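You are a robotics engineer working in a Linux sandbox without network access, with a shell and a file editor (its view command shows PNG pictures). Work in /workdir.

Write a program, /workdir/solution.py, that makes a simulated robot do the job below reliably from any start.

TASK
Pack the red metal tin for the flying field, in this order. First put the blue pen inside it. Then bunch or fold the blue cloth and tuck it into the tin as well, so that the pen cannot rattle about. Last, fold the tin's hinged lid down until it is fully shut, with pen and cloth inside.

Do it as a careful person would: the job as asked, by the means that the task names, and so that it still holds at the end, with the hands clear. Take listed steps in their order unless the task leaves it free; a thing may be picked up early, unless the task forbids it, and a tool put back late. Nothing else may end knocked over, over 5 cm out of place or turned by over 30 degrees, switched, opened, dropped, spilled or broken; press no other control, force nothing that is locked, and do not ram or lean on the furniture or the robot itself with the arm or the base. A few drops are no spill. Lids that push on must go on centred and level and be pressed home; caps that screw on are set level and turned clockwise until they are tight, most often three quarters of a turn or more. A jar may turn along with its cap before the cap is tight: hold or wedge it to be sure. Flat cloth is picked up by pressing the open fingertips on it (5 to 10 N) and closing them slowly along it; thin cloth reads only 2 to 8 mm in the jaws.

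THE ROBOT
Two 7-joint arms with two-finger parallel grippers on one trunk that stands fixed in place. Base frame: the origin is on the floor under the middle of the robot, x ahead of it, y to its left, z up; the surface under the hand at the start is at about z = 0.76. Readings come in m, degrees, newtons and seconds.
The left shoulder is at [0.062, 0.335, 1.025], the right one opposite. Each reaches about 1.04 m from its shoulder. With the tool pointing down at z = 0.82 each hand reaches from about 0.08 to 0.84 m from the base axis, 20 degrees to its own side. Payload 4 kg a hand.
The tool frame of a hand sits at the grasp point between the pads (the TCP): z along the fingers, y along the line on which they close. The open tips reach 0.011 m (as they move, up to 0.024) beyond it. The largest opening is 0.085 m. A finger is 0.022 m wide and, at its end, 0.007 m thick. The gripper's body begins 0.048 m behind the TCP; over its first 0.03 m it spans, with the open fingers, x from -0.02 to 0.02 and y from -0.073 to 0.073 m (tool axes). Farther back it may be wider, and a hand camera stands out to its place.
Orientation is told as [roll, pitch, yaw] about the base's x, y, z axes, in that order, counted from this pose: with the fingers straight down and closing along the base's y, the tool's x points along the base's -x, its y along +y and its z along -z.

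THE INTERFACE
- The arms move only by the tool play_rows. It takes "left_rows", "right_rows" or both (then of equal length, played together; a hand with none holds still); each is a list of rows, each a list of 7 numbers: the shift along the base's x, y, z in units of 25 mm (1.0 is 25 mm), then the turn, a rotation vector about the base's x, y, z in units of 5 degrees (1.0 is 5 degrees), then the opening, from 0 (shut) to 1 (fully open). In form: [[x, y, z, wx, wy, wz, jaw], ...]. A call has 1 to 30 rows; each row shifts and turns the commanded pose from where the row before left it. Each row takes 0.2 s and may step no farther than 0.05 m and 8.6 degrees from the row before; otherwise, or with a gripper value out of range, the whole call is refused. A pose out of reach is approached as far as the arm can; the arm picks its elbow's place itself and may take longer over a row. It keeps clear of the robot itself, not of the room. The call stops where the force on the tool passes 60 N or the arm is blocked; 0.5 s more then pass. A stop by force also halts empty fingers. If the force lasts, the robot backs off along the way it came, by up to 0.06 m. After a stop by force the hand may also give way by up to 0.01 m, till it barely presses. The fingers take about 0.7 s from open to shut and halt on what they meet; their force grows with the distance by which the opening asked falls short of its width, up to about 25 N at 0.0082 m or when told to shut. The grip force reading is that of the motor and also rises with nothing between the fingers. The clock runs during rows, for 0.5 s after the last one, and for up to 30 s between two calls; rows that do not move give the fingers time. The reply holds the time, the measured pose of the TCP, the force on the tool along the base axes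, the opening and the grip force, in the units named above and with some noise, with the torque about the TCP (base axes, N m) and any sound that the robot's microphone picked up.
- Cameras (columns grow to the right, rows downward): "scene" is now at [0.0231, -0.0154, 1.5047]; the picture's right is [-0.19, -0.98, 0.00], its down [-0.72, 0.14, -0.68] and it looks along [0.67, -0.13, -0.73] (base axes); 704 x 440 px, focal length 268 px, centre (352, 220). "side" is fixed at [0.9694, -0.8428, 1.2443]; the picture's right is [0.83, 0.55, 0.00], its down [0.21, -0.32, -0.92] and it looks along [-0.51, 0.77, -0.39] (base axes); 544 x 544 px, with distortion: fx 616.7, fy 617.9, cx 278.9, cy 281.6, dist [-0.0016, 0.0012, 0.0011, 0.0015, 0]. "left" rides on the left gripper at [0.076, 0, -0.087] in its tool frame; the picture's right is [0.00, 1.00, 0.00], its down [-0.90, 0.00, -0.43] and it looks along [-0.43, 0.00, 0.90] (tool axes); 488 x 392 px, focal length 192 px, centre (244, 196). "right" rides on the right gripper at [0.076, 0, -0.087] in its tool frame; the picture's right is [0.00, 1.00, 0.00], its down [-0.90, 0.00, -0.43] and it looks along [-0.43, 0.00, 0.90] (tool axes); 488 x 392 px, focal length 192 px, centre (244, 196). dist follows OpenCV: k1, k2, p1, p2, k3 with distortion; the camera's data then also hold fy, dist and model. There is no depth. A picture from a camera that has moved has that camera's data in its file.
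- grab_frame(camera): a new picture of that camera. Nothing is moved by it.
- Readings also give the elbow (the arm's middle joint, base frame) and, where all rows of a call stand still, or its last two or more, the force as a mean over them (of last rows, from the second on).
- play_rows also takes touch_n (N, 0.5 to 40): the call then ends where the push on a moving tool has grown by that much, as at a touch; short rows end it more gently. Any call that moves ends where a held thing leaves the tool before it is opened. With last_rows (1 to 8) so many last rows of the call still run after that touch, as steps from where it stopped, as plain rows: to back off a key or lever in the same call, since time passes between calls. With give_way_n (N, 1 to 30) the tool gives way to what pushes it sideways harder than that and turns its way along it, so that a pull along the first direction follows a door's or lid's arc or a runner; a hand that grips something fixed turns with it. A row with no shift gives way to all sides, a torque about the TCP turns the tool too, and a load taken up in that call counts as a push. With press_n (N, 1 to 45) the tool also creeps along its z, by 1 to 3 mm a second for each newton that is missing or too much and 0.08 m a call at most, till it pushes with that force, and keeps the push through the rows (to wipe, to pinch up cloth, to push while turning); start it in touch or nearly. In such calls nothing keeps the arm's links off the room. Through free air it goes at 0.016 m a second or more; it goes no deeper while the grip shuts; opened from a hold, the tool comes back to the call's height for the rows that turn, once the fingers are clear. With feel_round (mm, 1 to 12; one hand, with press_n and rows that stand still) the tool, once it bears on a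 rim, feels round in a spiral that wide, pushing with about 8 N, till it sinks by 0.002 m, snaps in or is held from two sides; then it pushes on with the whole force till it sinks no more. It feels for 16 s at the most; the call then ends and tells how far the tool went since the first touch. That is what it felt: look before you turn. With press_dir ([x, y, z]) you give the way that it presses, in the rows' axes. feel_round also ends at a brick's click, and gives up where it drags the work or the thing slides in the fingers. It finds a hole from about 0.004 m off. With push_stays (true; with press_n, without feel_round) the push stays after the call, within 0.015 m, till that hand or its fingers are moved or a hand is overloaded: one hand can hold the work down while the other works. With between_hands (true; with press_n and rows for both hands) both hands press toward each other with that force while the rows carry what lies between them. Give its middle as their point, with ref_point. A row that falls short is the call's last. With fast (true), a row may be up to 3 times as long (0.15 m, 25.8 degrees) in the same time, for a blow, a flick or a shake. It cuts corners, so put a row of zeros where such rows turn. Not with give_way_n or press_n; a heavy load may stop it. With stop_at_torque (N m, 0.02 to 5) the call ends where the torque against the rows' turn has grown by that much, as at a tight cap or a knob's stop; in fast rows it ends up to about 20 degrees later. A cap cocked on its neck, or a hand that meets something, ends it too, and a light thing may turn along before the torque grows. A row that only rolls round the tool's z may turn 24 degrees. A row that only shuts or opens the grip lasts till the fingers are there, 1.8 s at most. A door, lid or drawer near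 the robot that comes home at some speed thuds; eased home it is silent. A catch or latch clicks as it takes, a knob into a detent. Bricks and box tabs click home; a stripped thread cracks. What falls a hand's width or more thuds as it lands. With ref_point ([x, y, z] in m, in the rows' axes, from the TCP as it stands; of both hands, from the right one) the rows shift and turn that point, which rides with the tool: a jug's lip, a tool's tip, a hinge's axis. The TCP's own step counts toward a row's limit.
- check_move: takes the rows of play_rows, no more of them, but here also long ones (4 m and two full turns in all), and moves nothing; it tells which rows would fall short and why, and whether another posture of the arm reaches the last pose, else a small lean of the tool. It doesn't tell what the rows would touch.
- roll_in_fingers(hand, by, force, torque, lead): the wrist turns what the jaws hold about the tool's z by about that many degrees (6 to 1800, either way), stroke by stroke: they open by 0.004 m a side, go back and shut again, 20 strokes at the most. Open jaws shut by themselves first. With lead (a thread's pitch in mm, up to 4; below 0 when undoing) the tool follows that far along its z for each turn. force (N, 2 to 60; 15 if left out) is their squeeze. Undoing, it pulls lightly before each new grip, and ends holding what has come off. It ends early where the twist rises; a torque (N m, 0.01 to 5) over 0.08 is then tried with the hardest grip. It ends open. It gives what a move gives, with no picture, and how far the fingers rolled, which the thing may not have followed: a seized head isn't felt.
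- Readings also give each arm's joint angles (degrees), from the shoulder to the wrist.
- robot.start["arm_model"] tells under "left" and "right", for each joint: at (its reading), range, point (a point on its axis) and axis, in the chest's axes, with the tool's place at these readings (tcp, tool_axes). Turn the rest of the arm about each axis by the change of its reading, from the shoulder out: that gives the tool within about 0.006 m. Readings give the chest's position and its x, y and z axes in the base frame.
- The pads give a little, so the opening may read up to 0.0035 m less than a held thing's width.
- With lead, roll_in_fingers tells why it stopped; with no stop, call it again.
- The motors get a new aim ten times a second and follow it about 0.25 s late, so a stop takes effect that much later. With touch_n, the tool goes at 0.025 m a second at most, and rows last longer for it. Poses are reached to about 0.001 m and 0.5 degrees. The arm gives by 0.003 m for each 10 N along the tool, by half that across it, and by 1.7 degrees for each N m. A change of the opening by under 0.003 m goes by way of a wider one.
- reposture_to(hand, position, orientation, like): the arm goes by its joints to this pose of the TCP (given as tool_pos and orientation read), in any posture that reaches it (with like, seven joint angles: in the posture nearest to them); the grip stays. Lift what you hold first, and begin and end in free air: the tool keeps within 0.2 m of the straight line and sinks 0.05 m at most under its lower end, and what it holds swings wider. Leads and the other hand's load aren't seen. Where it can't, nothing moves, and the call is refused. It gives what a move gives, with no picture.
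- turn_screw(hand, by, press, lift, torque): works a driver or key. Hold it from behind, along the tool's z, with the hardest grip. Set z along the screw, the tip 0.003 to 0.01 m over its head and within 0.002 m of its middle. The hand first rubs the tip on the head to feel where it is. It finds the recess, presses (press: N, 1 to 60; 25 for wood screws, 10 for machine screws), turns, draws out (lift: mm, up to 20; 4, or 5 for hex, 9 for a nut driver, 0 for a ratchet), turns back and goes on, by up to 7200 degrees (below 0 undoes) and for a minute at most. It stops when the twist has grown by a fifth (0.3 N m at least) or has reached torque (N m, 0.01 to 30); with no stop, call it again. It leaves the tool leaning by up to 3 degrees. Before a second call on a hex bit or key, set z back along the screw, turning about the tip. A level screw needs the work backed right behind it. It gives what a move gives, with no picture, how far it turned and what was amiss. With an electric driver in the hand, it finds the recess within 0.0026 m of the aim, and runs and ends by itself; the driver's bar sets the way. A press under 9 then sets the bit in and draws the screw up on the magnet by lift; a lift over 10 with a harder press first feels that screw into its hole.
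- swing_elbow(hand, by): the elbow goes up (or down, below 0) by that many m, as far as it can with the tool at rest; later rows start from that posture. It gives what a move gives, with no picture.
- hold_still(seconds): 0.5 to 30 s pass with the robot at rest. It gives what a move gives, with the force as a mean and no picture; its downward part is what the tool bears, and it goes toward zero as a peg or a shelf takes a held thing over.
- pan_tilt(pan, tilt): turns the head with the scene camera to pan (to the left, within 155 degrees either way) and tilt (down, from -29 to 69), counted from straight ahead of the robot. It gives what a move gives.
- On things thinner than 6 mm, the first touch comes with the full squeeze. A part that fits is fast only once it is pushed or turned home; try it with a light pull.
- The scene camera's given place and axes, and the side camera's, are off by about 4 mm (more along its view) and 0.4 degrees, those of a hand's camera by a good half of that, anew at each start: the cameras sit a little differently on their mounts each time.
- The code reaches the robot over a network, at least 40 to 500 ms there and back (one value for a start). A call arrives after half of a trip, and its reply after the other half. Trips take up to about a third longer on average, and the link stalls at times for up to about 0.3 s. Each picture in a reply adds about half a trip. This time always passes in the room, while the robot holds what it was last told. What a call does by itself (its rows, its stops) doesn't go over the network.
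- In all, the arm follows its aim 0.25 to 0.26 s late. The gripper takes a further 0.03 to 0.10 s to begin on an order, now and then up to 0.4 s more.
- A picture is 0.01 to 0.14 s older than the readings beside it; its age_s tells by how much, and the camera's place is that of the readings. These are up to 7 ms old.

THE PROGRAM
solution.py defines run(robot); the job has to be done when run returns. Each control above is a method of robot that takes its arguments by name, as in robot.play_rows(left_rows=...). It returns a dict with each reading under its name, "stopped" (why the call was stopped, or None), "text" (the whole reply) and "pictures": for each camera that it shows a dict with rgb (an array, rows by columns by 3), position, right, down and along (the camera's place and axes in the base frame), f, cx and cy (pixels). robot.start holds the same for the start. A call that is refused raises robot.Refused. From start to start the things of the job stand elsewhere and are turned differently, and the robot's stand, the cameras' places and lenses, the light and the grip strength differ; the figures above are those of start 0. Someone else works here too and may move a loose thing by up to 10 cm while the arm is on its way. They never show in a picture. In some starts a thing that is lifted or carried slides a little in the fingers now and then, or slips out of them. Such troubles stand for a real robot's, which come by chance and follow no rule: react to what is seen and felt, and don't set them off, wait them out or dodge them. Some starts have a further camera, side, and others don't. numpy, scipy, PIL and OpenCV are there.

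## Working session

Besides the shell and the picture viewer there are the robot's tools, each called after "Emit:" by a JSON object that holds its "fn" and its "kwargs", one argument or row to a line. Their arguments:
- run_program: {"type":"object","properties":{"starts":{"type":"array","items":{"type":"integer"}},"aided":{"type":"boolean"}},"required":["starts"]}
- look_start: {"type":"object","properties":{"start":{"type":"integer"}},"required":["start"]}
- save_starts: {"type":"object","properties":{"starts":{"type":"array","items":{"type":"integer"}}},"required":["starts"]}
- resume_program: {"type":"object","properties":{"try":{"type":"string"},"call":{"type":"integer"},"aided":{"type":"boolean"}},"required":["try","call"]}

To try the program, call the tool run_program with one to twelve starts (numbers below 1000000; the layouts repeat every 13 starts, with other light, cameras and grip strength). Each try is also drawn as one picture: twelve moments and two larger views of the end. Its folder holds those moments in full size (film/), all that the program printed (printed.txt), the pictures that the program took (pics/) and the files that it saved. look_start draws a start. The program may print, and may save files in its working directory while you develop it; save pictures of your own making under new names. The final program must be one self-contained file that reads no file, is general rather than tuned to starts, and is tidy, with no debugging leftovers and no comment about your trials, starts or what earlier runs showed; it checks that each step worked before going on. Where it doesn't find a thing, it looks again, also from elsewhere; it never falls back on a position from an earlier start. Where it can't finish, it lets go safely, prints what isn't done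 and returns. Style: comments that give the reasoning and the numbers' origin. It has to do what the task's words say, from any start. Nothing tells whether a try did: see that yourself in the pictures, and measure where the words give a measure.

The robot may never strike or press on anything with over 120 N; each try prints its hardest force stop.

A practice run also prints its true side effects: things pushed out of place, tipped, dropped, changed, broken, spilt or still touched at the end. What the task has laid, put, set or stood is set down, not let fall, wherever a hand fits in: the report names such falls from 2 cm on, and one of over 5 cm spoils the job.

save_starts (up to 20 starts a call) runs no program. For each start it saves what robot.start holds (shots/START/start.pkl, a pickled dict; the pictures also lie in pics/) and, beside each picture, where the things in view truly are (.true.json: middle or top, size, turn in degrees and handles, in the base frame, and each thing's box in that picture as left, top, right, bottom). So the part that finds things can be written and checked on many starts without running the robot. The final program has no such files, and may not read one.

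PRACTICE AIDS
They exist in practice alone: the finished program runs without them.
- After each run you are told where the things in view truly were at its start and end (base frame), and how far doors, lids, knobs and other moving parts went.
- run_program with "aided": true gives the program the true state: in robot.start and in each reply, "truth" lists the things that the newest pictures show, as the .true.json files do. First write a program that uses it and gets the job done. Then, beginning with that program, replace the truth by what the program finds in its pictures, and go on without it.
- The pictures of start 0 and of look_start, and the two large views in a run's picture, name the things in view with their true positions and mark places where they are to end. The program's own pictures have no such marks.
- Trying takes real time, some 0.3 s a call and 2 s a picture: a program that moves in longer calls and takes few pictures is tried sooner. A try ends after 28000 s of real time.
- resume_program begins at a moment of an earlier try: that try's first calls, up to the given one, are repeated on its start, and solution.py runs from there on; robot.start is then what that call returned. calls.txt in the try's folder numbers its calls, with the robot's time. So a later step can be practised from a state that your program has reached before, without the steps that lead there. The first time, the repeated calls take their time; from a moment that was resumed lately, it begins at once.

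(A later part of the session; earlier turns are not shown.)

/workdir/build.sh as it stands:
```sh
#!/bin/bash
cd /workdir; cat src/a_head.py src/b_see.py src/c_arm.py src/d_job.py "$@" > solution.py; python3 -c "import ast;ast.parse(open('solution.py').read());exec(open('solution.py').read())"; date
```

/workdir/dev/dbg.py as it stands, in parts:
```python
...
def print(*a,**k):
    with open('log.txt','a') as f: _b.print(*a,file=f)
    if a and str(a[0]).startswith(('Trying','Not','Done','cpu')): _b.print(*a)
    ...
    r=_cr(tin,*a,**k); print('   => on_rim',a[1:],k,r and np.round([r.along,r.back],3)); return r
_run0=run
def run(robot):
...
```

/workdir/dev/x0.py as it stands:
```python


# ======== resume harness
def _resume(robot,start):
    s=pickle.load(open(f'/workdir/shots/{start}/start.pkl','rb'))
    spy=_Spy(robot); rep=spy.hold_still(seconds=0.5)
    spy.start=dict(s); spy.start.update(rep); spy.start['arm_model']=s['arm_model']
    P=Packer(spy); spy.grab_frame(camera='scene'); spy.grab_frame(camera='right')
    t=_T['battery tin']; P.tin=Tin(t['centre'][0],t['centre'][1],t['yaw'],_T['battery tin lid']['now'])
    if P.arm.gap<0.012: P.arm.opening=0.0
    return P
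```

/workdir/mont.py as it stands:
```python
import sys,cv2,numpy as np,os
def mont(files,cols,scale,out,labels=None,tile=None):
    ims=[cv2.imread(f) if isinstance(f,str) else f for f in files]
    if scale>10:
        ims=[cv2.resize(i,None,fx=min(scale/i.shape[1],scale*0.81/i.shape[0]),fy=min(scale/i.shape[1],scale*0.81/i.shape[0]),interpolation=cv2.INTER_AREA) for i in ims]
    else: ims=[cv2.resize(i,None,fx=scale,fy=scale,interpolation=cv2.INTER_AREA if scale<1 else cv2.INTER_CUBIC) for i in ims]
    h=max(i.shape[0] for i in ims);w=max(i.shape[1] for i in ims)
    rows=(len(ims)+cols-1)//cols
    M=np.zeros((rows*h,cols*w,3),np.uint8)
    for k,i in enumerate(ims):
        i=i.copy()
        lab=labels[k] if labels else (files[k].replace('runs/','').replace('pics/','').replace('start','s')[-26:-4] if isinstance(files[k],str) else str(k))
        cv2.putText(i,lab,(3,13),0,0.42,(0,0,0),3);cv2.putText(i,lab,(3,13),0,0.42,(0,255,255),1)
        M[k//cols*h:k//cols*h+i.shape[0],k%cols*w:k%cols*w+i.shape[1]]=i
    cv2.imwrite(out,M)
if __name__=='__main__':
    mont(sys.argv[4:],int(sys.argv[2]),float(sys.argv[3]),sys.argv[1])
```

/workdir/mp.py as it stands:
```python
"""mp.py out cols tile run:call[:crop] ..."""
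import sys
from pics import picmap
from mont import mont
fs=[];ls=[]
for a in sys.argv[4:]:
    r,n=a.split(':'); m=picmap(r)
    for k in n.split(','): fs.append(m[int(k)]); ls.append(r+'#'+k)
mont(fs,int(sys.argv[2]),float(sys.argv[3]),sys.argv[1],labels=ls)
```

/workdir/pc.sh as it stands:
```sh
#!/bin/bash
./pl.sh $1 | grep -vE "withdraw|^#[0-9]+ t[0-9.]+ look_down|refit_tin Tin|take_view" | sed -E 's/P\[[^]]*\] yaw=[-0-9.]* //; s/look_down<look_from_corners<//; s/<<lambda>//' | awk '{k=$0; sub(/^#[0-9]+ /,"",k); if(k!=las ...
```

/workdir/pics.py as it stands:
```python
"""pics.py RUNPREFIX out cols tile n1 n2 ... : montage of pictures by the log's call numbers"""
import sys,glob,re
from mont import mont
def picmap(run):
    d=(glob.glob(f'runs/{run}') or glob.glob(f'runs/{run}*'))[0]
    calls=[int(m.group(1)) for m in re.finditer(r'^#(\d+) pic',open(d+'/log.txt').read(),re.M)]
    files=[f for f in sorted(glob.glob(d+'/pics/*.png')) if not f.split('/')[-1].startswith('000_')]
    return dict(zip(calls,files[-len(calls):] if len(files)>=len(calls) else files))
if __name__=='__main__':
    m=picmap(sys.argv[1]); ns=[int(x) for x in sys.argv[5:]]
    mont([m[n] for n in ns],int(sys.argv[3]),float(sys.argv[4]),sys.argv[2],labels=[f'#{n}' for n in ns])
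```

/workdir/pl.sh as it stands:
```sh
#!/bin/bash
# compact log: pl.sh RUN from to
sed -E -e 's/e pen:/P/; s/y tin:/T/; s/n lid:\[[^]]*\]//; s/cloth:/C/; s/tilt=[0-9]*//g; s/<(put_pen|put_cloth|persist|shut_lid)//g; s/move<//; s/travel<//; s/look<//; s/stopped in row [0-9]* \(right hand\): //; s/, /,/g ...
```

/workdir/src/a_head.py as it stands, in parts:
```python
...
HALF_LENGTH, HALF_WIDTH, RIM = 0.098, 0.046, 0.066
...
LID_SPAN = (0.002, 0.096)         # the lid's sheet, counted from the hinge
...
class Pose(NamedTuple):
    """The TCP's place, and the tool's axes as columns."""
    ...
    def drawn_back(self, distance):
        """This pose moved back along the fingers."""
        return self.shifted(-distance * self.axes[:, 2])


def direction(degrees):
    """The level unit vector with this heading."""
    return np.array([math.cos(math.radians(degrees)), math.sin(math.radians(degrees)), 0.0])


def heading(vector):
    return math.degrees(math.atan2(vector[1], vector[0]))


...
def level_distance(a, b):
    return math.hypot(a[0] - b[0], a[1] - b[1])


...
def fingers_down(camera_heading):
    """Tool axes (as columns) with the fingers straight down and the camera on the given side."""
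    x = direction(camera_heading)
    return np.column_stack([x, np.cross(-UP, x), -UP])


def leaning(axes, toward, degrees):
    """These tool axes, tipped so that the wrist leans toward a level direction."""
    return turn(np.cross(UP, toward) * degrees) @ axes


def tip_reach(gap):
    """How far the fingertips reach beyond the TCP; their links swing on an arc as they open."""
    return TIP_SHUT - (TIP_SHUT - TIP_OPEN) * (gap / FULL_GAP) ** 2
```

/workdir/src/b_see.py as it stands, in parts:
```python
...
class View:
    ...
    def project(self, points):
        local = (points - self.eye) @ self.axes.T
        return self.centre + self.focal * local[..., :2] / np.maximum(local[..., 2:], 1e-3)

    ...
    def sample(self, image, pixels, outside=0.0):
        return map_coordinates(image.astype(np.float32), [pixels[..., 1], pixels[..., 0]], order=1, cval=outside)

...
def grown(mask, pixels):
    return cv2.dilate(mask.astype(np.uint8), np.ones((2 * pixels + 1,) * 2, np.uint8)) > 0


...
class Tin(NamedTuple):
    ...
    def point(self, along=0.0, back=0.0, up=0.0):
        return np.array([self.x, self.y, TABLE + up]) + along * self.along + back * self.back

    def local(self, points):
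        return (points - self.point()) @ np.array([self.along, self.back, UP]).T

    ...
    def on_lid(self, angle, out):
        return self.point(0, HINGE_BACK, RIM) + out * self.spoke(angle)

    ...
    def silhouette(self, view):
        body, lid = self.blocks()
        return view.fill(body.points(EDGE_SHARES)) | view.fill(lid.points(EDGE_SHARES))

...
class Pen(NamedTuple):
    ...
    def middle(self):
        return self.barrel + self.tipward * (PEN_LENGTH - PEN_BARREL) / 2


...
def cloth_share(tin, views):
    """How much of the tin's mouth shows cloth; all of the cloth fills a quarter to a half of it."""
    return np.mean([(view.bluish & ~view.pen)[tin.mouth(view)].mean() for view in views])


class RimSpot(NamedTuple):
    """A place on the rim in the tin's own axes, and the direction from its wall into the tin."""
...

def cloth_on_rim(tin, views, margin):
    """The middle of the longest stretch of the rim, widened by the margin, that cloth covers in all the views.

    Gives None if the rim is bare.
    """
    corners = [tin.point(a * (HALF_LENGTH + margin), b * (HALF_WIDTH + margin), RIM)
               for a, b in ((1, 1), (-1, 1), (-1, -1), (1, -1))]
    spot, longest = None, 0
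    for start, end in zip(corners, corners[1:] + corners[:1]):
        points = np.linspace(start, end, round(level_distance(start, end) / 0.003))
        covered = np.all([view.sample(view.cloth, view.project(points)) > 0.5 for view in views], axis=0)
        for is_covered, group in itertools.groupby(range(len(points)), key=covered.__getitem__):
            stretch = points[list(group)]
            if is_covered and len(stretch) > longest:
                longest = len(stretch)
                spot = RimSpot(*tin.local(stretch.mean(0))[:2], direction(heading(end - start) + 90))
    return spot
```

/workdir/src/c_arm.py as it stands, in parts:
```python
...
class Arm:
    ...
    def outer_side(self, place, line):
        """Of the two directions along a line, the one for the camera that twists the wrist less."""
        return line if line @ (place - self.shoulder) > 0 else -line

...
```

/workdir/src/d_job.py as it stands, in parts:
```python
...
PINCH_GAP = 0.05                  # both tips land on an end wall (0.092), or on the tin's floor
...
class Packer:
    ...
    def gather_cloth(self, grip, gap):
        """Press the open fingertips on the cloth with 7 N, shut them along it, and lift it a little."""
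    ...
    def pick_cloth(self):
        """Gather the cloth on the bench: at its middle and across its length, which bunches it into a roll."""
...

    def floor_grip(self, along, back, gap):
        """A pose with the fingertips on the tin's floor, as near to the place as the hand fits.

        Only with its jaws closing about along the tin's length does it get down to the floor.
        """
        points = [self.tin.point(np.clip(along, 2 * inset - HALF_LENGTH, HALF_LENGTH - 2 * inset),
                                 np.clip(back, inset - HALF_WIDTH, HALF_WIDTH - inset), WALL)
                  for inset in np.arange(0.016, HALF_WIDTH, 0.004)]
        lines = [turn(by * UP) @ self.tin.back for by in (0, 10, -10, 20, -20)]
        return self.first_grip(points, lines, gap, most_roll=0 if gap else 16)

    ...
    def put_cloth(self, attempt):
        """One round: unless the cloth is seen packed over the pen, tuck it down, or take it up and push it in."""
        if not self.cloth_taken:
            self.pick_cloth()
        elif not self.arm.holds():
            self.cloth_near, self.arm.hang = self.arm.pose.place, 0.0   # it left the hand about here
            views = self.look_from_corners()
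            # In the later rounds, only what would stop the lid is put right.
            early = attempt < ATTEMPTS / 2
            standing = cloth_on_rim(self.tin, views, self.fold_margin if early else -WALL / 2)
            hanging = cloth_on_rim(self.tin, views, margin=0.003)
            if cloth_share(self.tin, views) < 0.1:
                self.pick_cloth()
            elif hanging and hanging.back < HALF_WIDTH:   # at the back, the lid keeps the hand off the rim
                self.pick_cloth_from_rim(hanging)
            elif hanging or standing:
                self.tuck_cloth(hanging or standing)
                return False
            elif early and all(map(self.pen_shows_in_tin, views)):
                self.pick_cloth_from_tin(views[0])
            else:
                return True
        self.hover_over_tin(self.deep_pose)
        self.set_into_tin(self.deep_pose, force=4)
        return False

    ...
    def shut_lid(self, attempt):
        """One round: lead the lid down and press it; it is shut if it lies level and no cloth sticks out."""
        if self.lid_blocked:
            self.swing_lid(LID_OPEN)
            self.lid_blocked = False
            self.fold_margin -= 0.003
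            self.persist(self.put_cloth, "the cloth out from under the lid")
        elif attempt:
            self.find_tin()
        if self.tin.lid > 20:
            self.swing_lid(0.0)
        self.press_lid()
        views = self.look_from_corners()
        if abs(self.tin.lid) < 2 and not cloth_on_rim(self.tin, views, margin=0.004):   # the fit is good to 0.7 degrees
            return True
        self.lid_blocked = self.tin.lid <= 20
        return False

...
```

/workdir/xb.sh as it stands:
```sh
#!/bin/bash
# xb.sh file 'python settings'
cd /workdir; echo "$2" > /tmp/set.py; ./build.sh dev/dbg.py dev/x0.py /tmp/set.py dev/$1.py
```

```bash
cd /workdir && grep -E "pic right.*now=(4.6|1.2|-0.0)" runs/024_start7/log.txt | cut -c1-260; python3 mp.py v/m1.png 3 400 024_start7:$(grep -P 'pic right.*now=(4.6|1.2|-0.0)' runs/024_start7/log.txt | grep -oP '^#\K\d+' | paste -sd,)
```

```text
#3 pic right _resume e pen:[0.809, -0.351, 0.765] yaw=-163.0 tilt=0 y tin:[0.503, -0.16, 0.793] yaw=49.0 tilt=0 n lid:[0.456, -0.119, 0.878] now=102.0 cloth:-268,-99,1 -293,-213,1 -152,-91,1 -247,16,1 -387,-106,1 top3
#24 pic right look e pen:[0.809, -0.351, 0.765] yaw=-163.0 tilt=0 y tin:[0.503, -0.16, 0.793] yaw=49.0 tilt=0 n lid:[0.506, -0.163, 0.833] now=4.6 cloth:-268,-99,1 -293,-213,1 -152,-91,1 -247,16,1 -387,-106,1 top3
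#26 pic right look e pen:[0.809, -0.351, 0.765] yaw=-163.0 tilt=0 y tin:[0.503, -0.159, 0.793] yaw=49.0 tilt=0 n lid:[0.506, -0.163, 0.829] now=1.2 cloth:-269,-100,1 -294,-214,1 -153,-92,1 -248,15,1 -388,-107,1 top3
#28 pic right look e pen:[0.809, -0.351, 0.765] yaw=-163.0 tilt=0 y tin:[0.502, -0.159, 0.793] yaw=49.0 tilt=0 n lid:[0.506, -0.163, 0.828] now=-0.0 cloth:-268,-100,1 -293,-215,1 -153,-93,1 -247,14,1 -387,-108,1 top3
```

View /workdir/v/m1.png

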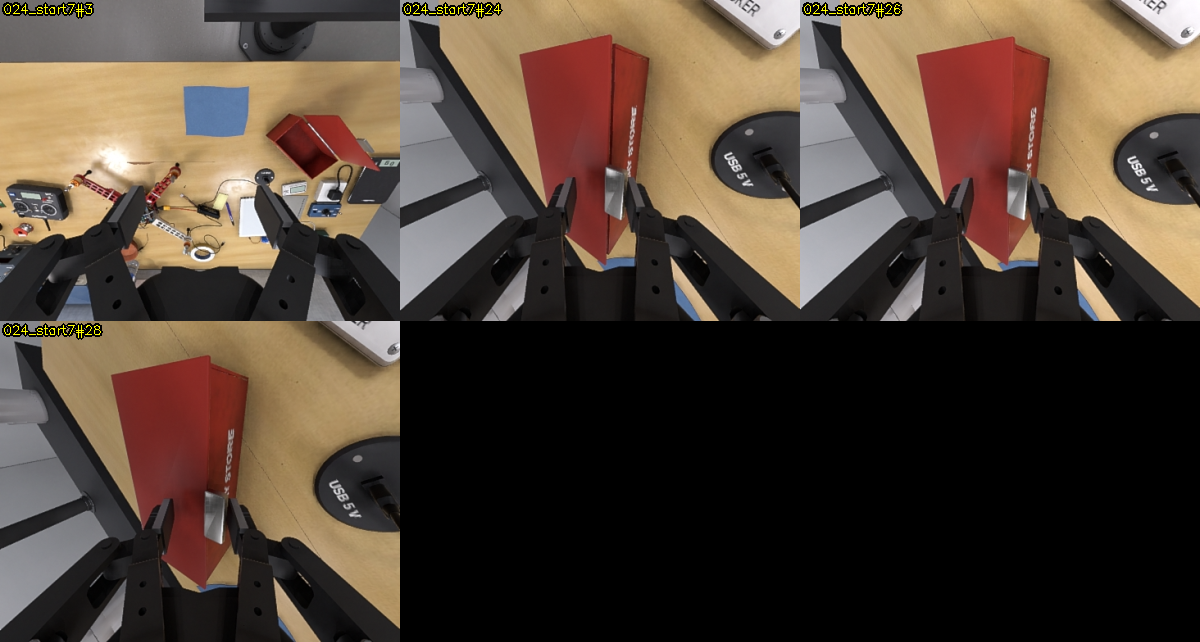

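```bash
cd /workdir && python3 - <<'EOF'
p='src/b_see.py'; s=open(p).read()
s=s.rstrip('\n')+'''


def cloth_sticks_out(tin, views):
    """Whether any view shows cloth at the outline of the shut tin; a caught corner covers 60 pixels or more."""
    return any((view.cloth & grown(tin.silhouette(view), 6)).sum() > 15 for view in views)


'''
open(p,'w').write(s)
p='src/d_job.py'; s=open(p).read()
s=s.replace("not cloth_on_rim(self.tin, views, margin=0.004):   # the fit is good to 0.7 degrees","not cloth_sticks_out(self.tin, views):   # the fit is good to 0.7 degrees")
open(p,'w').write(s)
EOF
./xb.sh x1 'START=3;DROP=(0,-0.02,-0.05);LID="first"'
```

```text
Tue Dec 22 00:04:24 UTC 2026
```

Emit:
{"fn": "resume_program", "kwargs": {
  "try": "009_start3",
  "call": 43,
  "aided": true
}}

```text
start 3: the program ran to its end; ended at 280 s after 71 calls; force stops 0; side effects: none; picture: runs/032_start3/film.png
truly, at the start (base frame, m): blue pen middle [0.808, -0.351, 0.765], turned -163.0 degrees; battery tin middle [0.373, 0.035, 0.793], turned -150.0 degrees; lint-free cloth middle [0.402, -0.427, 0.761]; battery tin lid middle [0.404, -0.019, 0.878], turned to 102.0 degrees (shut 0.0, open 102.0); usb supply plug middle [0.63, -0.24, 0.783], turned -90.0 degrees; third propeller nut middle [0.578, -0.555, 0.869], turned -90.0 degrees; third motor middle [0.578, -0.555, 0.834], turned to 0.0 degrees (shut 0.0, open 360.0); bench scale tare button middle [0.566, 0.116, 0.779], slid to -0.0 (shut 0.0, open 0.002); cell checker middle [0.675, -0.125, 0.77], turned -78.0 degrees; servo tester mains cord middle [0.644, 0.049, 0.77]; servo tester mains plug middle [0.685, 0.01, 0.785], turned -90.0 degrees; yellow note pad middle [0.741, -0.396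, 0.763], turned 73.0 degrees; bench scale middle [0.645, 0.165, 0.769], turned -90.0 degrees
truly, at the end (base frame, m): blue pen middle [0.391, 0.006, 0.768], turned -150.0 degrees; battery tin middle [0.374, 0.032, 0.793], turned -150.0 degrees; lint-free cloth middle [0.386, 0.028, 0.776]; battery tin lid middle [0.372, 0.037, 0.828], turned to -0.0 degrees (shut 0.0, open 102.0); bench scale tare button middle [0.566, 0.116, 0.779], slid to -0.0 (shut 0.0, open 0.002); servo tester mains cord middle [0.644, 0.049, 0.77]; usb supply plug middle [0.63, -0.24, 0.783], turned -90.0 degrees
truly, parts that move: battery tin lid turns from 0 (shut) to 102 (open) degrees: 102 at the start, -0 to 102 on the way, -0 at the end; third motor turns from 0 (shut) to 360 (open) degrees: 0 at the start, 0 to 0 on the way, 0 at the end; bench scale tare button slides from 0 (shut) to 2 (open) mm: -0 at the start, -0 to -0 on the way, -0 at the end; servo tester switch turns from -22 (shut) to 22 (open) degrees: -22 at the start, -22 to -22 on the way, -22 at the end; servo tester knob turns from 0 (shut) to 180 (open) degrees: 90 at the start, 90 to 90 on the way, 90 at the end; top drawer unit drawer slides from 0 (shut) to 455 (open) mm: 0 at the start, 0 to 0 on the way, 0 at the end
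```

```bash
cd /workdir && ./xb.sh x6 'WHAT="cloth";DROPS=1;RANGE=(0.5,0.95);LID=True'
```

```text
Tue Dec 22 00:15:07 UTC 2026
```

Emit:
{"fn": "run_program", "kwargs": {
  "starts": [15,16,17,19,22,23],
  "aided": true
}}

```text
start 15: the program ran to its end; ended at 118 s after 41 calls; force stops 0; side effects: none; picture: runs/033_start15/film.png
truly, at the start (base frame, m): blue pen middle [0.808, -0.251, 0.765], turned -163.0 degrees; battery tin middle [0.452, 0.035, 0.793], turned 163.0 degrees; lint-free cloth middle [0.402, -0.327, 0.761]; battery tin lid middle [0.434, -0.024, 0.878], turned to 102.0 degrees (shut 0.0, open 102.0); third propeller nut middle [0.578, -0.455, 0.869], turned -90.0 degrees; third motor middle [0.578, -0.455, 0.834], turned to 0.0 degrees (shut 0.0, open 360.0); bench scale tare button middle [0.566, 0.216, 0.779], slid to -0.0 (shut 0.0, open 0.002); servo tester mains cord middle [0.644, 0.149, 0.77]; servo tester mains plug middle [0.685, 0.11, 0.785], turned -90.0 degrees; bench scale middle [0.645, 0.265, 0.769], turned -90.0 degrees; usb supply plug middle [0.63, -0.14, 0.783], turned -90.0 degrees; yellow battery power plug middle [0.717, -0.491, 0.825], turned -6.0 degrees; red battery lead middle [0.74, -0.43, 0.809]; black battery lead middle [0.734, -0.431, 0.803]; drone power socket middle [0.715, -0.512, 0.828], turned -6.0 degrees; cell checker middle [0.675, -0.025, 0.77], turned -78.0 degrees
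truly, at the end (base frame, m): blue pen middle [0.808, -0.251, 0.765], turned -163.0 degrees; battery tin middle [0.451, 0.033, 0.793], turned 163.0 degrees; lint-free cloth middle [0.461, 0.018, 0.774]; battery tin lid middle [0.453, 0.038, 0.828], turned to -0.0 degrees (shut 0.0, open 102.0); bench scale tare button middle [0.566, 0.216, 0.779], slid to -0.0 (shut 0.0, open 0.002)
truly, parts that move: battery tin lid turns from 0 (shut) to 102 (open) degrees: 102 at the start, -0 to 102 on the way, -0 at the end; third motor turns from 0 (shut) to 360 (open) degrees: 0 at the start, 0 to 0 on the way, 0 at the end; bench scale tare button slides from 0 (shut) to 2 (open) mm: -0 at the start, -0 to -0 on the way, -0 at the end; servo tester knob turns from 0 (shut) to 180 (open) degrees: 90 at the start, 90 to 90 on the way, 90 at the end; servo tester switch turns from -22 (shut) to 22 (open) degrees: -22 at the start, -22 to -22 on the way, -22 at the end; notebook cover turns from 0 (shut) to 180 (open) degrees: -0 at the start, -0 to -0 on the way, -0 at the end; top drawer unit drawer slides from 0 (shut) to 455 (open) mm: 0 at the start, 0 to 0 on the way, 0 at the end
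dropped at 0.87 [0.453 0.011 1.075]
Trying again: dropped.
Done: the pen and the cloth are in the tin, and its lid is shut.
cpu 3.159151627

start 16: the program ran to its end; ended at 206 s after 88 calls; force stops 0; side effects: none; picture: runs/033_start16/film.png
truly, at the start (base frame, m): blue pen middle [0.808, -0.351, 0.765], turned -163.0 degrees; battery tin middle [0.373, 0.035, 0.793], turned -150.0 degrees; lint-free cloth middle [0.402, -0.427, 0.761]; battery tin lid middle [0.404, -0.019, 0.878], turned to 102.0 degrees (shut 0.0, open 102.0); third propeller nut middle [0.578, -0.555, 0.869], turned -90.0 degrees; third motor middle [0.578, -0.555, 0.834], turned to 0.0 degrees (shut 0.0, open 360.0); bench scale tare button middle [0.566, 0.116, 0.779], slid to -0.0 (shut 0.0, open 0.002); usb supply plug middle [0.63, -0.24, 0.783], turned -90.0 degrees; servo tester mains plug middle [0.685, 0.01, 0.785], turned -90.0 degrees; servo tester mains cord middle [0.644, 0.049, 0.77]; bench scale middle [0.645, 0.165, 0.769], turned -90.0 degrees; servo tester switch middle [0.775, 0.065, 0.791], turned to -22.0 degrees (shut -22.0, open 22.0); yellow note pad middle [0.741, -0.396, 0.763], turned 73.0 degrees; red battery lead middle [0.74, -0.53, 0.809]; black battery lead middle [0.734, -0.531, 0.803]; servo tester knob middle [0.78, 0.022, 0.786], turned to 90.0 degrees (shut 0.0, open 180.0)
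truly, at the end (base frame, m): blue pen middle [0.808, -0.351, 0.765], turned -163.0 degrees; battery tin middle [0.373, 0.035, 0.793], turned -150.0 degrees; lint-free cloth middle [0.368, -0.047, 0.905]; battery tin lid middle [0.404, -0.019, 0.878], turned to 102.0 degrees (shut 0.0, open 102.0); usb supply plug middle [0.63, -0.24, 0.783], turned -90.0 degrees; cell checker middle [0.675, -0.125, 0.77], turned -78.0 degrees; servo tester mains plug middle [0.685, 0.01, 0.785], turned -90.0 degrees
truly, parts that move: battery tin lid turns from 0 (shut) to 102 (open) degrees: 102 at the start, 102 to 102 on the way, 102 at the end; third motor turns from 0 (shut) to 360 (open) degrees: 0 at the start, 0 to 0 on the way, 0 at the end; bench scale tare button slides from 0 (shut) to 2 (open) mm: -0 at the start, -0 to -0 on the way, -0 at the end; servo tester switch turns from -22 (shut) to 22 (open) degrees: -22 at the start, -22 to -22 on the way, -22 at the end; servo tester knob turns from 0 (shut) to 180 (open) degrees: 90 at the start, 90 to 90 on the way, 90 at the end; notebook cover turns from 0 (shut) to 180 (open) degrees: -0 at the start, -0 to -0 on the way, -0 at the end; top drawer unit drawer slides from 0 (shut) to 455 (open) mm: 0 at the start, 0 to 0 on the way, 0 at the end
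dropped at 0.77 [ 0.369 -0.05   1.075]
Trying again: dropped.
Trying again: the cloth is no longer where it was.
Trying again: the cloth is no longer where it was.
Trying again: the hand does not fit in there.
Trying again: the cloth is no longer where it was.
Trying again: the cloth is no longer where it was.
Trying again: the hand does not fit in there.
Trying again: the cloth is no longer where it was.
Not done: getting the cloth into the tin, the lid shut (8 attempts did not get the cloth into the tin).
cpu 5.793255482

start 17: the program ran to its end; ended at 168 s after 58 calls; force stops 0; side effects: none; picture: runs/033_start17/film.png
truly, at the start (base frame, m): blue pen middle [0.809, -0.301, 0.765], turned -163.0 degrees; battery tin middle [0.391, -0.152, 0.793], turned -161.0 degrees; lint-free cloth middle [0.402, -0.377, 0.761]; battery tin lid middle [0.411, -0.21, 0.878], turned to 102.0 degrees (shut 0.0, open 102.0); third propeller nut middle [0.578, -0.505, 0.869], turned -90.0 degrees; third motor middle [0.578, -0.505, 0.834], turned to 0.0 degrees (shut 0.0, open 360.0); bench scale tare button middle [0.566, 0.166, 0.779], slid to -0.0 (shut 0.0, open 0.002); usb supply plug middle [0.63, -0.19, 0.783], turned -90.0 degrees; cell checker middle [0.675, -0.075, 0.77], turned -78.0 degrees; servo tester mains cord middle [0.644, 0.099, 0.77]; servo tester mains plug middle [0.685, 0.06, 0.785], turned -90.0 degrees
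truly, at the end (base frame, m): blue pen middle [0.809, -0.301, 0.765], turned -163.0 degrees; battery tin middle [0.392, -0.154, 0.793], turned -161.0 degrees; lint-free cloth middle [0.369, -0.155, 0.777]; battery tin lid middle [0.39, -0.149, 0.828], turned to -0.0 degrees (shut 0.0, open 102.0)
truly, parts that move: battery tin lid turns from 0 (shut) to 102 (open) degrees: 102 at the start, -0 to 102 on the way, -0 at the end; third motor turns from 0 (shut) to 360 (open) degrees: 0 at the start, 0 to 0 on the way, 0 at the end; bench scale tare button slides from 0 (shut) to 2 (open) mm: -0 at the start, -0 to -0 on the way, -0 at the end; notebook cover turns from 0 (shut) to 180 (open) degrees: -0 at the start, -0 to -0 on the way, -0 at the end; top drawer unit drawer slides from 0 (shut) to 455 (open) mm: 0 at the start, 0 to 0 on the way, 0 at the end; servo tester knob turns from 0 (shut) to 180 (open) degrees: 90 at the start, 90 to 90 on the way, 90 at the end
dropped at 0.78 [ 0.387 -0.18   1.075]
Trying again: dropped.
Done: the pen and the cloth are in the tin, and its lid is shut.
cpu 3.6748847590000002

start 19: the program ran to its end; ended at 150 s after 53 calls; force stops 0; side effects: none; picture: runs/033_start19/film.png
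truly, at the start (base frame, m): blue pen middle [0.809, -0.301, 0.765], turned -163.0 degrees; battery tin middle [0.437, -0.045, 0.793], turned -131.0 degrees; lint-free cloth middle [0.402, -0.377, 0.761]; battery tin lid middle [0.484, -0.085, 0.878], turned to 102.0 degrees (shut 0.0, open 102.0); third propeller nut middle [0.578, -0.505, 0.869], turned -90.0 degrees; third motor middle [0.578, -0.505, 0.834], turned to 0.0 degrees (shut 0.0, open 360.0); bench scale tare button middle [0.566, 0.166, 0.779], slid to -0.0 (shut 0.0, open 0.002); servo tester mains cord middle [0.644, 0.099, 0.77]; servo tester mains plug middle [0.685, 0.06, 0.785], turned -90.0 degrees; yellow battery power plug middle [0.717, -0.541, 0.825], turned -6.0 degrees; drone power socket middle [0.715, -0.562, 0.828], turned -6.0 degrees; bench scale middle [0.645, 0.215, 0.769], turned -90.0 degrees; red battery lead middle [0.74, -0.48, 0.809]; black battery lead middle [0.734, -0.481, 0.803]; radio module middle [0.669, -0.655, 0.844], turned -40.0 degrees; usb supply plug middle [0.63, -0.19, 0.783], turned -90.0 degrees
truly, at the end (base frame, m): blue pen middle [0.809, -0.301, 0.765], turned -163.0 degrees; battery tin middle [0.438, -0.046, 0.793], turned -131.0 degrees; lint-free cloth middle [0.423, -0.084, 0.776]; battery tin lid middle [0.434, -0.043, 0.828], turned to -0.0 degrees (shut 0.0, open 102.0)
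truly, parts that move: battery tin lid turns from 0 (shut) to 102 (open) degrees: 102 at the start, -0 to 102 on the way, -0 at the end; third motor turns from 0 (shut) to 360 (open) degrees: 0 at the start, 0 to 0 on the way, 0 at the end; bench scale tare button slides from 0 (shut) to 2 (open) mm: -0 at the start, -0 to -0 on the way, -0 at the end; servo tester knob turns from 0 (shut) to 180 (open) degrees: 90 at the start, 90 to 90 on the way, 90 at the end; top drawer unit drawer slides from 0 (shut) to 455 (open) mm: 0 at the start, 0 to 0 on the way, 0 at the end; notebook cover turns from 0 (shut) to 180 (open) degrees: -0 at the start, -0 to -0 on the way, -0 at the end
dropped at 0.90 [ 0.415 -0.063  1.075]
Trying again: dropped.
Done: the pen and the cloth are in the tin, and its lid is shut.
cpu 4.66382705

start 22: the program ran to its end; ended at 199 s after 72 calls; force stops 0; side effects: none; picture: runs/033_start22/film.png
truly, at the start (base frame, m): blue pen middle [0.809, -0.301, 0.765], turned -163.0 degrees; battery tin middle [0.386, 0.027, 0.793], turned -177.0 degrees; lint-free cloth middle [0.402, -0.377, 0.761]; battery tin lid middle [0.39, -0.035, 0.878], turned to 102.0 degrees (shut 0.0, open 102.0); bench scale tare button middle [0.566, 0.166, 0.779], slid to -0.0 (shut 0.0, open 0.002); servo tester mains cord middle [0.644, 0.099, 0.77]; servo tester mains plug middle [0.685, 0.06, 0.785], turned -90.0 degrees; bench scale middle [0.645, 0.215, 0.769], turned -90.0 degrees; third propeller nut middle [0.578, -0.505, 0.869], turned -90.0 degrees; cell checker middle [0.675, -0.075, 0.77], turned -78.0 degrees
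truly, at the end (base frame, m): blue pen middle [0.809, -0.301, 0.765], turned -163.0 degrees; battery tin middle [0.386, 0.025, 0.793], turned -176.0 degrees; lint-free cloth middle [0.39, 0.03, 0.774]; battery tin lid middle [0.386, 0.03, 0.828], turned to -0.0 degrees (shut 0.0, open 102.0)
truly, parts that move: battery tin lid turns from 0 (shut) to 102 (open) degrees: 102 at the start, -0 to 102 on the way, -0 at the end; bench scale tare button slides from 0 (shut) to 2 (open) mm: -0 at the start, -0 to -0 on the way, -0 at the end; third motor turns from 0 (shut) to 360 (open) degrees: 0 at the start, 0 to 0 on the way, 0 at the end; servo tester knob turns from 0 (shut) to 180 (open) degrees: 90 at the start, 90 to 90 on the way, 90 at the end; servo tester switch turns from -22 (shut) to 22 (open) degrees: -22 at the start, -22 to -22 on the way, -22 at the end; notebook cover turns from 0 (shut) to 180 (open) degrees: -0 at the start, -0 to -0 on the way, -0 at the end; top drawer unit drawer slides from 0 (shut) to 455 (open) mm: 0 at the start, 0 to 0 on the way, 0 at the end
dropped at 0.58 [ 0.393 -0.126  1.075]
Trying again: dropped.
Done: the pen and the cloth are in the tin, and its lid is shut.
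cpu 4.2924036690000005

start 23: the program ran to its end; ended at 172 s after 62 calls; force stops 0; side effects: none; picture: runs/033_start23/film.png
truly, at the start (base frame, m): blue pen middle [0.808, -0.251, 0.765], turned -163.0 degrees; battery tin middle [0.464, 0.083, 0.793], turned -144.0 degrees; lint-free cloth middle [0.402, -0.327, 0.761]; battery tin lid middle [0.5, 0.033, 0.878], turned to 102.0 degrees (shut 0.0, open 102.0); third propeller nut middle [0.578, -0.455, 0.869], turned -90.0 degrees; third motor middle [0.578, -0.455, 0.834], turned to 0.0 degrees (shut 0.0, open 360.0); usb supply plug middle [0.63, -0.14, 0.783], turned -90.0 degrees; bench scale tare button middle [0.566, 0.216, 0.779], slid to -0.0 (shut 0.0, open 0.002); red battery lead middle [0.74, -0.43, 0.809]; black battery lead middle [0.734, -0.431, 0.803]; yellow battery power plug middle [0.717, -0.491, 0.825], turned -6.0 degrees; yellow note pad middle [0.741, -0.296, 0.763], turned 73.0 degrees; drone power socket middle [0.715, -0.512, 0.828], turned -6.0 degrees; servo tester mains cord middle [0.644, 0.149, 0.77]; servo tester mains plug middle [0.685, 0.11, 0.785], turned -90.0 degrees; bench scale middle [0.645, 0.265, 0.769], turned -90.0 degrees
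truly, at the end (base frame, m): blue pen middle [0.808, -0.251, 0.765], turned -163.0 degrees; battery tin middle [0.465, 0.082, 0.793], turned -144.0 degrees; lint-free cloth middle [0.473, 0.071, 0.773]; battery tin lid middle [0.462, 0.086, 0.828], turned to -0.0 degrees (shut 0.0, open 102.0); usb supply plug middle [0.63, -0.14, 0.783], turned -90.0 degrees; bench scale tare button middle [0.566, 0.216, 0.779], slid to -0.0 (shut 0.0, open 0.002); cell checker middle [0.675, -0.025, 0.77], turned -78.0 degrees; servo tester mains plug middle [0.685, 0.11, 0.785], turned -90.0 degrees
truly, parts that move: battery tin lid turns from 0 (shut) to 102 (open) degrees: 102 at the start, -0 to 102 on the way, -0 at the end; third motor turns from 0 (shut) to 360 (open) degrees: 0 at the start, 0 to 0 on the way, 0 at the end; bench scale tare button slides from 0 (shut) to 2 (open) mm: -0 at the start, -0 to -0 on the way, -0 at the end; servo tester switch turns from -22 (shut) to 22 (open) degrees: -22 at the start, -22 to -22 on the way, -22 at the end; servo tester knob turns from 0 (shut) to 180 (open) degrees: 90 at the start, 90 to 90 on the way, 90 at the end; top drawer unit drawer slides from 0 (shut) to 455 (open) mm: 0 at the start, 0 to 0 on the way, 0 at the end; notebook cover turns from 0 (shut) to 180 (open) degrees: -0 at the start, -0 to -0 on the way, -0 at the end
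dropped at 0.64 [ 0.43  -0.05   1.075]
Trying again: dropped.
Done: the pen and the cloth are in the tin, and its lid is shut.
cpu 3.971795534
```

```bash
cd /workdir && ./pc.sh 033_start16 | cut -c1-170 | awk '/_hover/{f=1} f' | head -24; ls runs/033_start16/film | tail -4; python3 mp.py v/m1.png 3 400 033_start16:$(awk '/dropped/{f=1} f' runs/033_start16/log.txt | grep -oP '^#\K\d+(?= pic)' | head -3 | paste -sd,); python3 - <<'EOF'
from PIL import Image
im=Image.open('/workdir/runs/033_start16/film.png'); print(im.size)
w,h=im.size; c=im.crop((0,int(h*0.58),w,h)); c.thumbnail((1200,600))
a=Image.open('/workdir/v/m1.png'); o=Image.new('RGB',(1200,a.size[1]+c.size[1])); o.paste(a,(0,0)); o.paste(c,(0,a.size[1])); o.save('/workdir/v/m1.png')
EOF
```

```text
#18 t66.6 _hover r [0.369,-0.0498,1.0748] [0,0,-172] F [0.3,0.4,0.1] g 0.0029 31 
#19 t67.9 set_opening<_hover r [0.3688,-0.0507,1.0746] [0,0,-172] F [0.0,-0.4,0.4] g 0.0199 0 
#20 t69.1 set_opening<_hover r [0.3688,-0.0507,1.0746] [0,0,-172] F [-0.2,0.1,-0.3] g 0.0 24 
Trying again: dropped.
 => on_rim (-0.006,) {} None
 => on_rim () {'margin': 0.003} None
 => share 0.00
#26 look_down<find_cloth<pick_cloth T[0.373,0.035,0.793] yaw=-150.0 now=102.0 C45,69,145 -41,84,156 -40,68,163 105,38,106 139,92,137 top188
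 => cloth_in Cloth([ 0.356 -0.044 0.76 ],31,L0.298,A0.0165,False)
#27 t86.2 pick_cloth r [0.3925,-0.1462,0.8607] [0,40,-59] F [0.1,0.2,0.0] g 0.0851 0 
#28 pick_cloth T[0.373,0.035,0.793] yaw=-150.0 now=102.0 C45,69,145 -41,84,156 -40,68,163 105,38,106 139,92,137 top188
 => cloth_in None
Trying again: the cloth is no longer where it was.
 => on_rim (-0.006,) {} None
 => on_rim () {'margin': 0.003} None
 => share 0.00
#35 look_down<find_cloth<pick_cloth T[0.373,0.035,0.793] yaw=-150.0 now=102.0 C45,69,145 -41,84,156 -40,68,163 105,38,106 139,92,137 top188
 => cloth_in Cloth([0.333 0.008 0.76 ],28,L0.284,A0.0205,False)
#37 look_down<find_cloth<pick_cloth T[0.373,0.035,0.793] yaw=-150.0 now=102.0 C45,69,145 -41,84,156 -40,68,163 105,38,106 139,92,137 top188
 => cloth_in Cloth([ 0.377 -0.075 0.76 ],31,L0.298,A0.0186,True)
#38 t107.4 pick_cloth r [0.3945,-0.1061,0.8853] [0,-16,120] F [-0.6,0.0,0.1] g 0.0851 0 
#39 pick_cloth T[0.373,0.035,0.793] yaw=-150.0 now=102.0 C45,69,145 -41,84,156 -40,68,163 105,38,106 139,92,137 top188
 => cloth_in None
Trying again: the cloth is no longer where it was.
08_133s.png
09_153s.png
10_187s.png
11_206s.png
(1280, 1000)
```

View /workdir/v/m1.png

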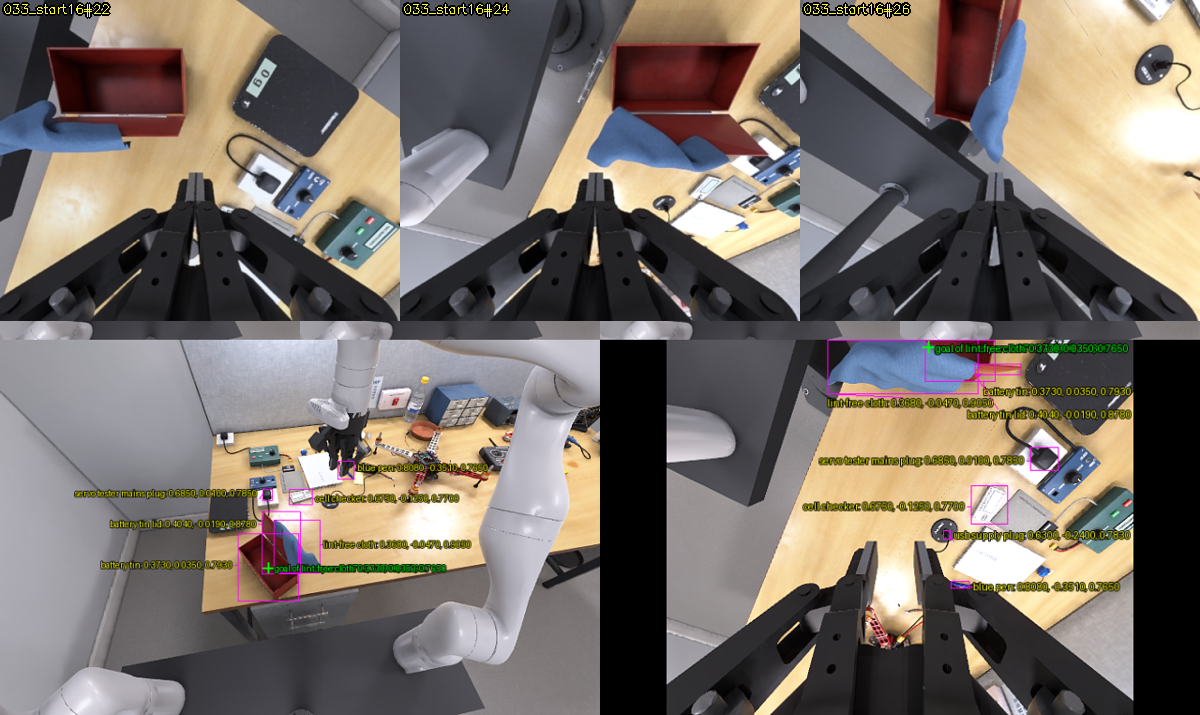

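```bash
cd /workdir && python3 - <<'EOF'
p='src/b_see.py'; s=open(p).read()
old=s[s.index('def cloth_on_rim(tin, views, margin):'):s.index('def cloth_sticks_out')]
new='''def covered_stretch(start, end, views):
    """Points 0.003 apart along the longest stretch of a level line that cloth covers in all the views."""
    points = np.linspace(start, end, round(level_distance(start, end) / 0.003))
    covered = np.all([view.sample(view.cloth, view.project(points)) > 0.5 for view in views], axis=0)
    groups = itertools.groupby(range(len(points)), key=covered.__getitem__)
    return points[max((list(group) for is_covered, group in groups if is_covered), key=len, default=[])]


def cloth_on_rim(tin, views, margin):
    """The spot where cloth covers most of the rim, widened by the margin; None if the rim is bare."""
    corners = [tin.point(a * (HALF_LENGTH + margin), b * (HALF_WIDTH + margin), RIM)
               for a, b in ((1, 1), (-1, 1), (-1, -1), (1, -1))]
    walls = [(covered_stretch(start, end, views), direction(heading(end - start) + 90))
             for start, end in zip(corners, corners[1:] + corners[:1])]
    stretch, inward = max(walls, key=lambda wall: len(wall[0]))
    return RimSpot(*tin.local(stretch.mean(0))[:2], inward) if len(stretch) else None


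def cloth_on_lid(tin, views):
    """How far along the tin the cloth hangs over the open lid's upper edge; None if it does not."""
    edge = tin.on_lid(tin.lid, LID_SPAN[1] - 0.005)   # just on the sheet, which hides what lies behind it
    stretch = covered_stretch(edge - HALF_LENGTH * tin.along, edge + HALF_LENGTH * tin.along, views)
    return tin.local(stretch.mean(0))[0] if len(stretch) > 4 else None


'''
s=s.replace(old,new); open(p,'w').write(s)
p='src/d_job.py'; s=open(p).read()
s=s.replace('''    def floor_grip(self, along, back, gap):''','''    def pick_cloth_from_lid(self, along):
        """Gather the cloth along the lid's upper edge; pressed in line with its lid, the tin does not tip."""
        tin = self.tin
        # Between the tab and the lid's end there is room for the open jaws 0.06 from the middle.
        tips = tin.on_lid(tin.lid, LID_SPAN[1] + 0.005) + math.copysign(0.06, along) * tin.along
        axes = leaning(fingers_down(heading(self.arm.outer_side(tips, tin.back))), tin.back, tin.lid - 90)
        self.gather_cloth(Pose(tips, axes).drawn_back(tip_reach(PINCH_GAP)), PINCH_GAP)

    def floor_grip(self, along, back, gap):''')
s=s.replace('''            if cloth_share(self.tin, views) < 0.1:
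                self.pick_cloth()
''','''            on_lid = cloth_on_lid(self.tin, views)
            if on_lid is not None:
                self.pick_cloth_from_lid(on_lid)
            elif cloth_share(self.tin, views) < 0.1:
                self.pick_cloth()
''')
open(p,'w').write(s)
p='dev/dbg.py'; s=open(p).read()
s=s.replace("_run0=run","_cl=cloth_on_lid\ndef cloth_on_lid(*a):\n    r=_cl(*a); print('   => on_lid',r); return r\n_run0=run")
open(p,'w').write(s)
EOF
sed -n 18,24p runs/033_start16/calls.txt | cut -c1-140; ./xb.sh x1 'START=16;DROP=None;LID=True'
```

```text
18 66.6 s play_rows
19 67.9 s play_rows
20 69.1 s play_rows
21 73.9 s play_rows
22 74.0 s grab_frame
23 77.3 s play_rows
24 77.4 s grab_frame
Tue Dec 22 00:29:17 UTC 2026
```

Emit:
{"fn": "resume_program", "kwargs": {
  "try": "033_start16",
  "call": 20,
  "aided": true
}}

```text
start 16: the program crashed; ended at 888 s after 330 calls; force stops 0; side effects: none; picture: runs/034_start16/film.png
truly, at the start (base frame, m): blue pen middle [0.808, -0.351, 0.765], turned -163.0 degrees; battery tin middle [0.373, 0.035, 0.793], turned -150.0 degrees; lint-free cloth middle [0.402, -0.427, 0.761]; battery tin lid middle [0.404, -0.019, 0.878], turned to 102.0 degrees (shut 0.0, open 102.0); third propeller nut middle [0.578, -0.555, 0.869], turned -90.0 degrees; third motor middle [0.578, -0.555, 0.834], turned to 0.0 degrees (shut 0.0, open 360.0); bench scale tare button middle [0.566, 0.116, 0.779], slid to -0.0 (shut 0.0, open 0.002); usb supply plug middle [0.63, -0.24, 0.783], turned -90.0 degrees; servo tester mains plug middle [0.685, 0.01, 0.785], turned -90.0 degrees; servo tester mains cord middle [0.644, 0.049, 0.77]; bench scale middle [0.645, 0.165, 0.769], turned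 -90.0 degrees; servo tester switch middle [0.775, 0.065, 0.791], turned to -22.0 degrees (shut -22.0, open 22.0); yellow note pad middle [0.741, -0.396, 0.763], turned 73.0 degrees; red battery lead middle [0.74, -0.53, 0.809]; black battery lead middle [0.734, -0.531, 0.803]; servo tester knob middle [0.78, 0.022, 0.786], turned to 90.0 degrees (shut 0.0, open 180.0)
truly, at the end (base frame, m): blue pen middle [0.808, -0.351, 0.765], turned -163.0 degrees; battery tin middle [0.389, 0.013, 0.793], turned -148.0 degrees; lint-free cloth middle [0.391, 0.027, 0.772]; battery tin lid middle [0.386, 0.017, 0.828], turned to -0.0 degrees (shut 0.0, open 102.0); bench scale tare button middle [0.566, 0.116, 0.779], slid to -0.0 (shut 0.0, open 0.002); usb supply plug middle [0.63, -0.24, 0.783], turned -90.0 degrees; servo tester mains cord middle [0.644, 0.049, 0.77]; cell checker middle [0.675, -0.125, 0.77], turned -78.0 degrees; servo tester mains plug middle [0.685, 0.01, 0.785], turned -90.0 degrees
truly, parts that move: battery tin lid turns from 0 (shut) to 102 (open) degrees: 102 at the start, -0 to 102 on the way, -0 at the end; third motor turns from 0 (shut) to 360 (open) degrees: 0 at the start, 0 to 0 on the way, 0 at the end; bench scale tare button slides from 0 (shut) to 2 (open) mm: -0 at the start, -0 to -0 on the way, -0 at the end; servo tester switch turns from -22 (shut) to 22 (open) degrees: -22 at the start, -22 to -22 on the way, -22 at the end; servo tester knob turns from 0 (shut) to 180 (open) degrees: 90 at the start, 90 to 90 on the way, 90 at the end; notebook cover turns from 0 (shut) to 180 (open) degrees: -0 at the start, -0 to -0 on the way, -0 at the end; top drawer unit drawer slides from 0 (shut) to 455 (open) mm: 0 at the start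, 0 to 0 on the way, 0 at the end
Traceback (most recent call last):
  File "solution.py", line 1376, in run
    if LID: P.persist(P.shut_lid,'lid')
            ~~~~~~~~~^^^^^^^^^^^^^^^^^^
  File "solution.py", line 776, in persist
    raise Unfinished(f"{ATTEMPTS} attempts did not get {goal}")
<run_path>.Unfinished: 8 attempts did not get lid
```

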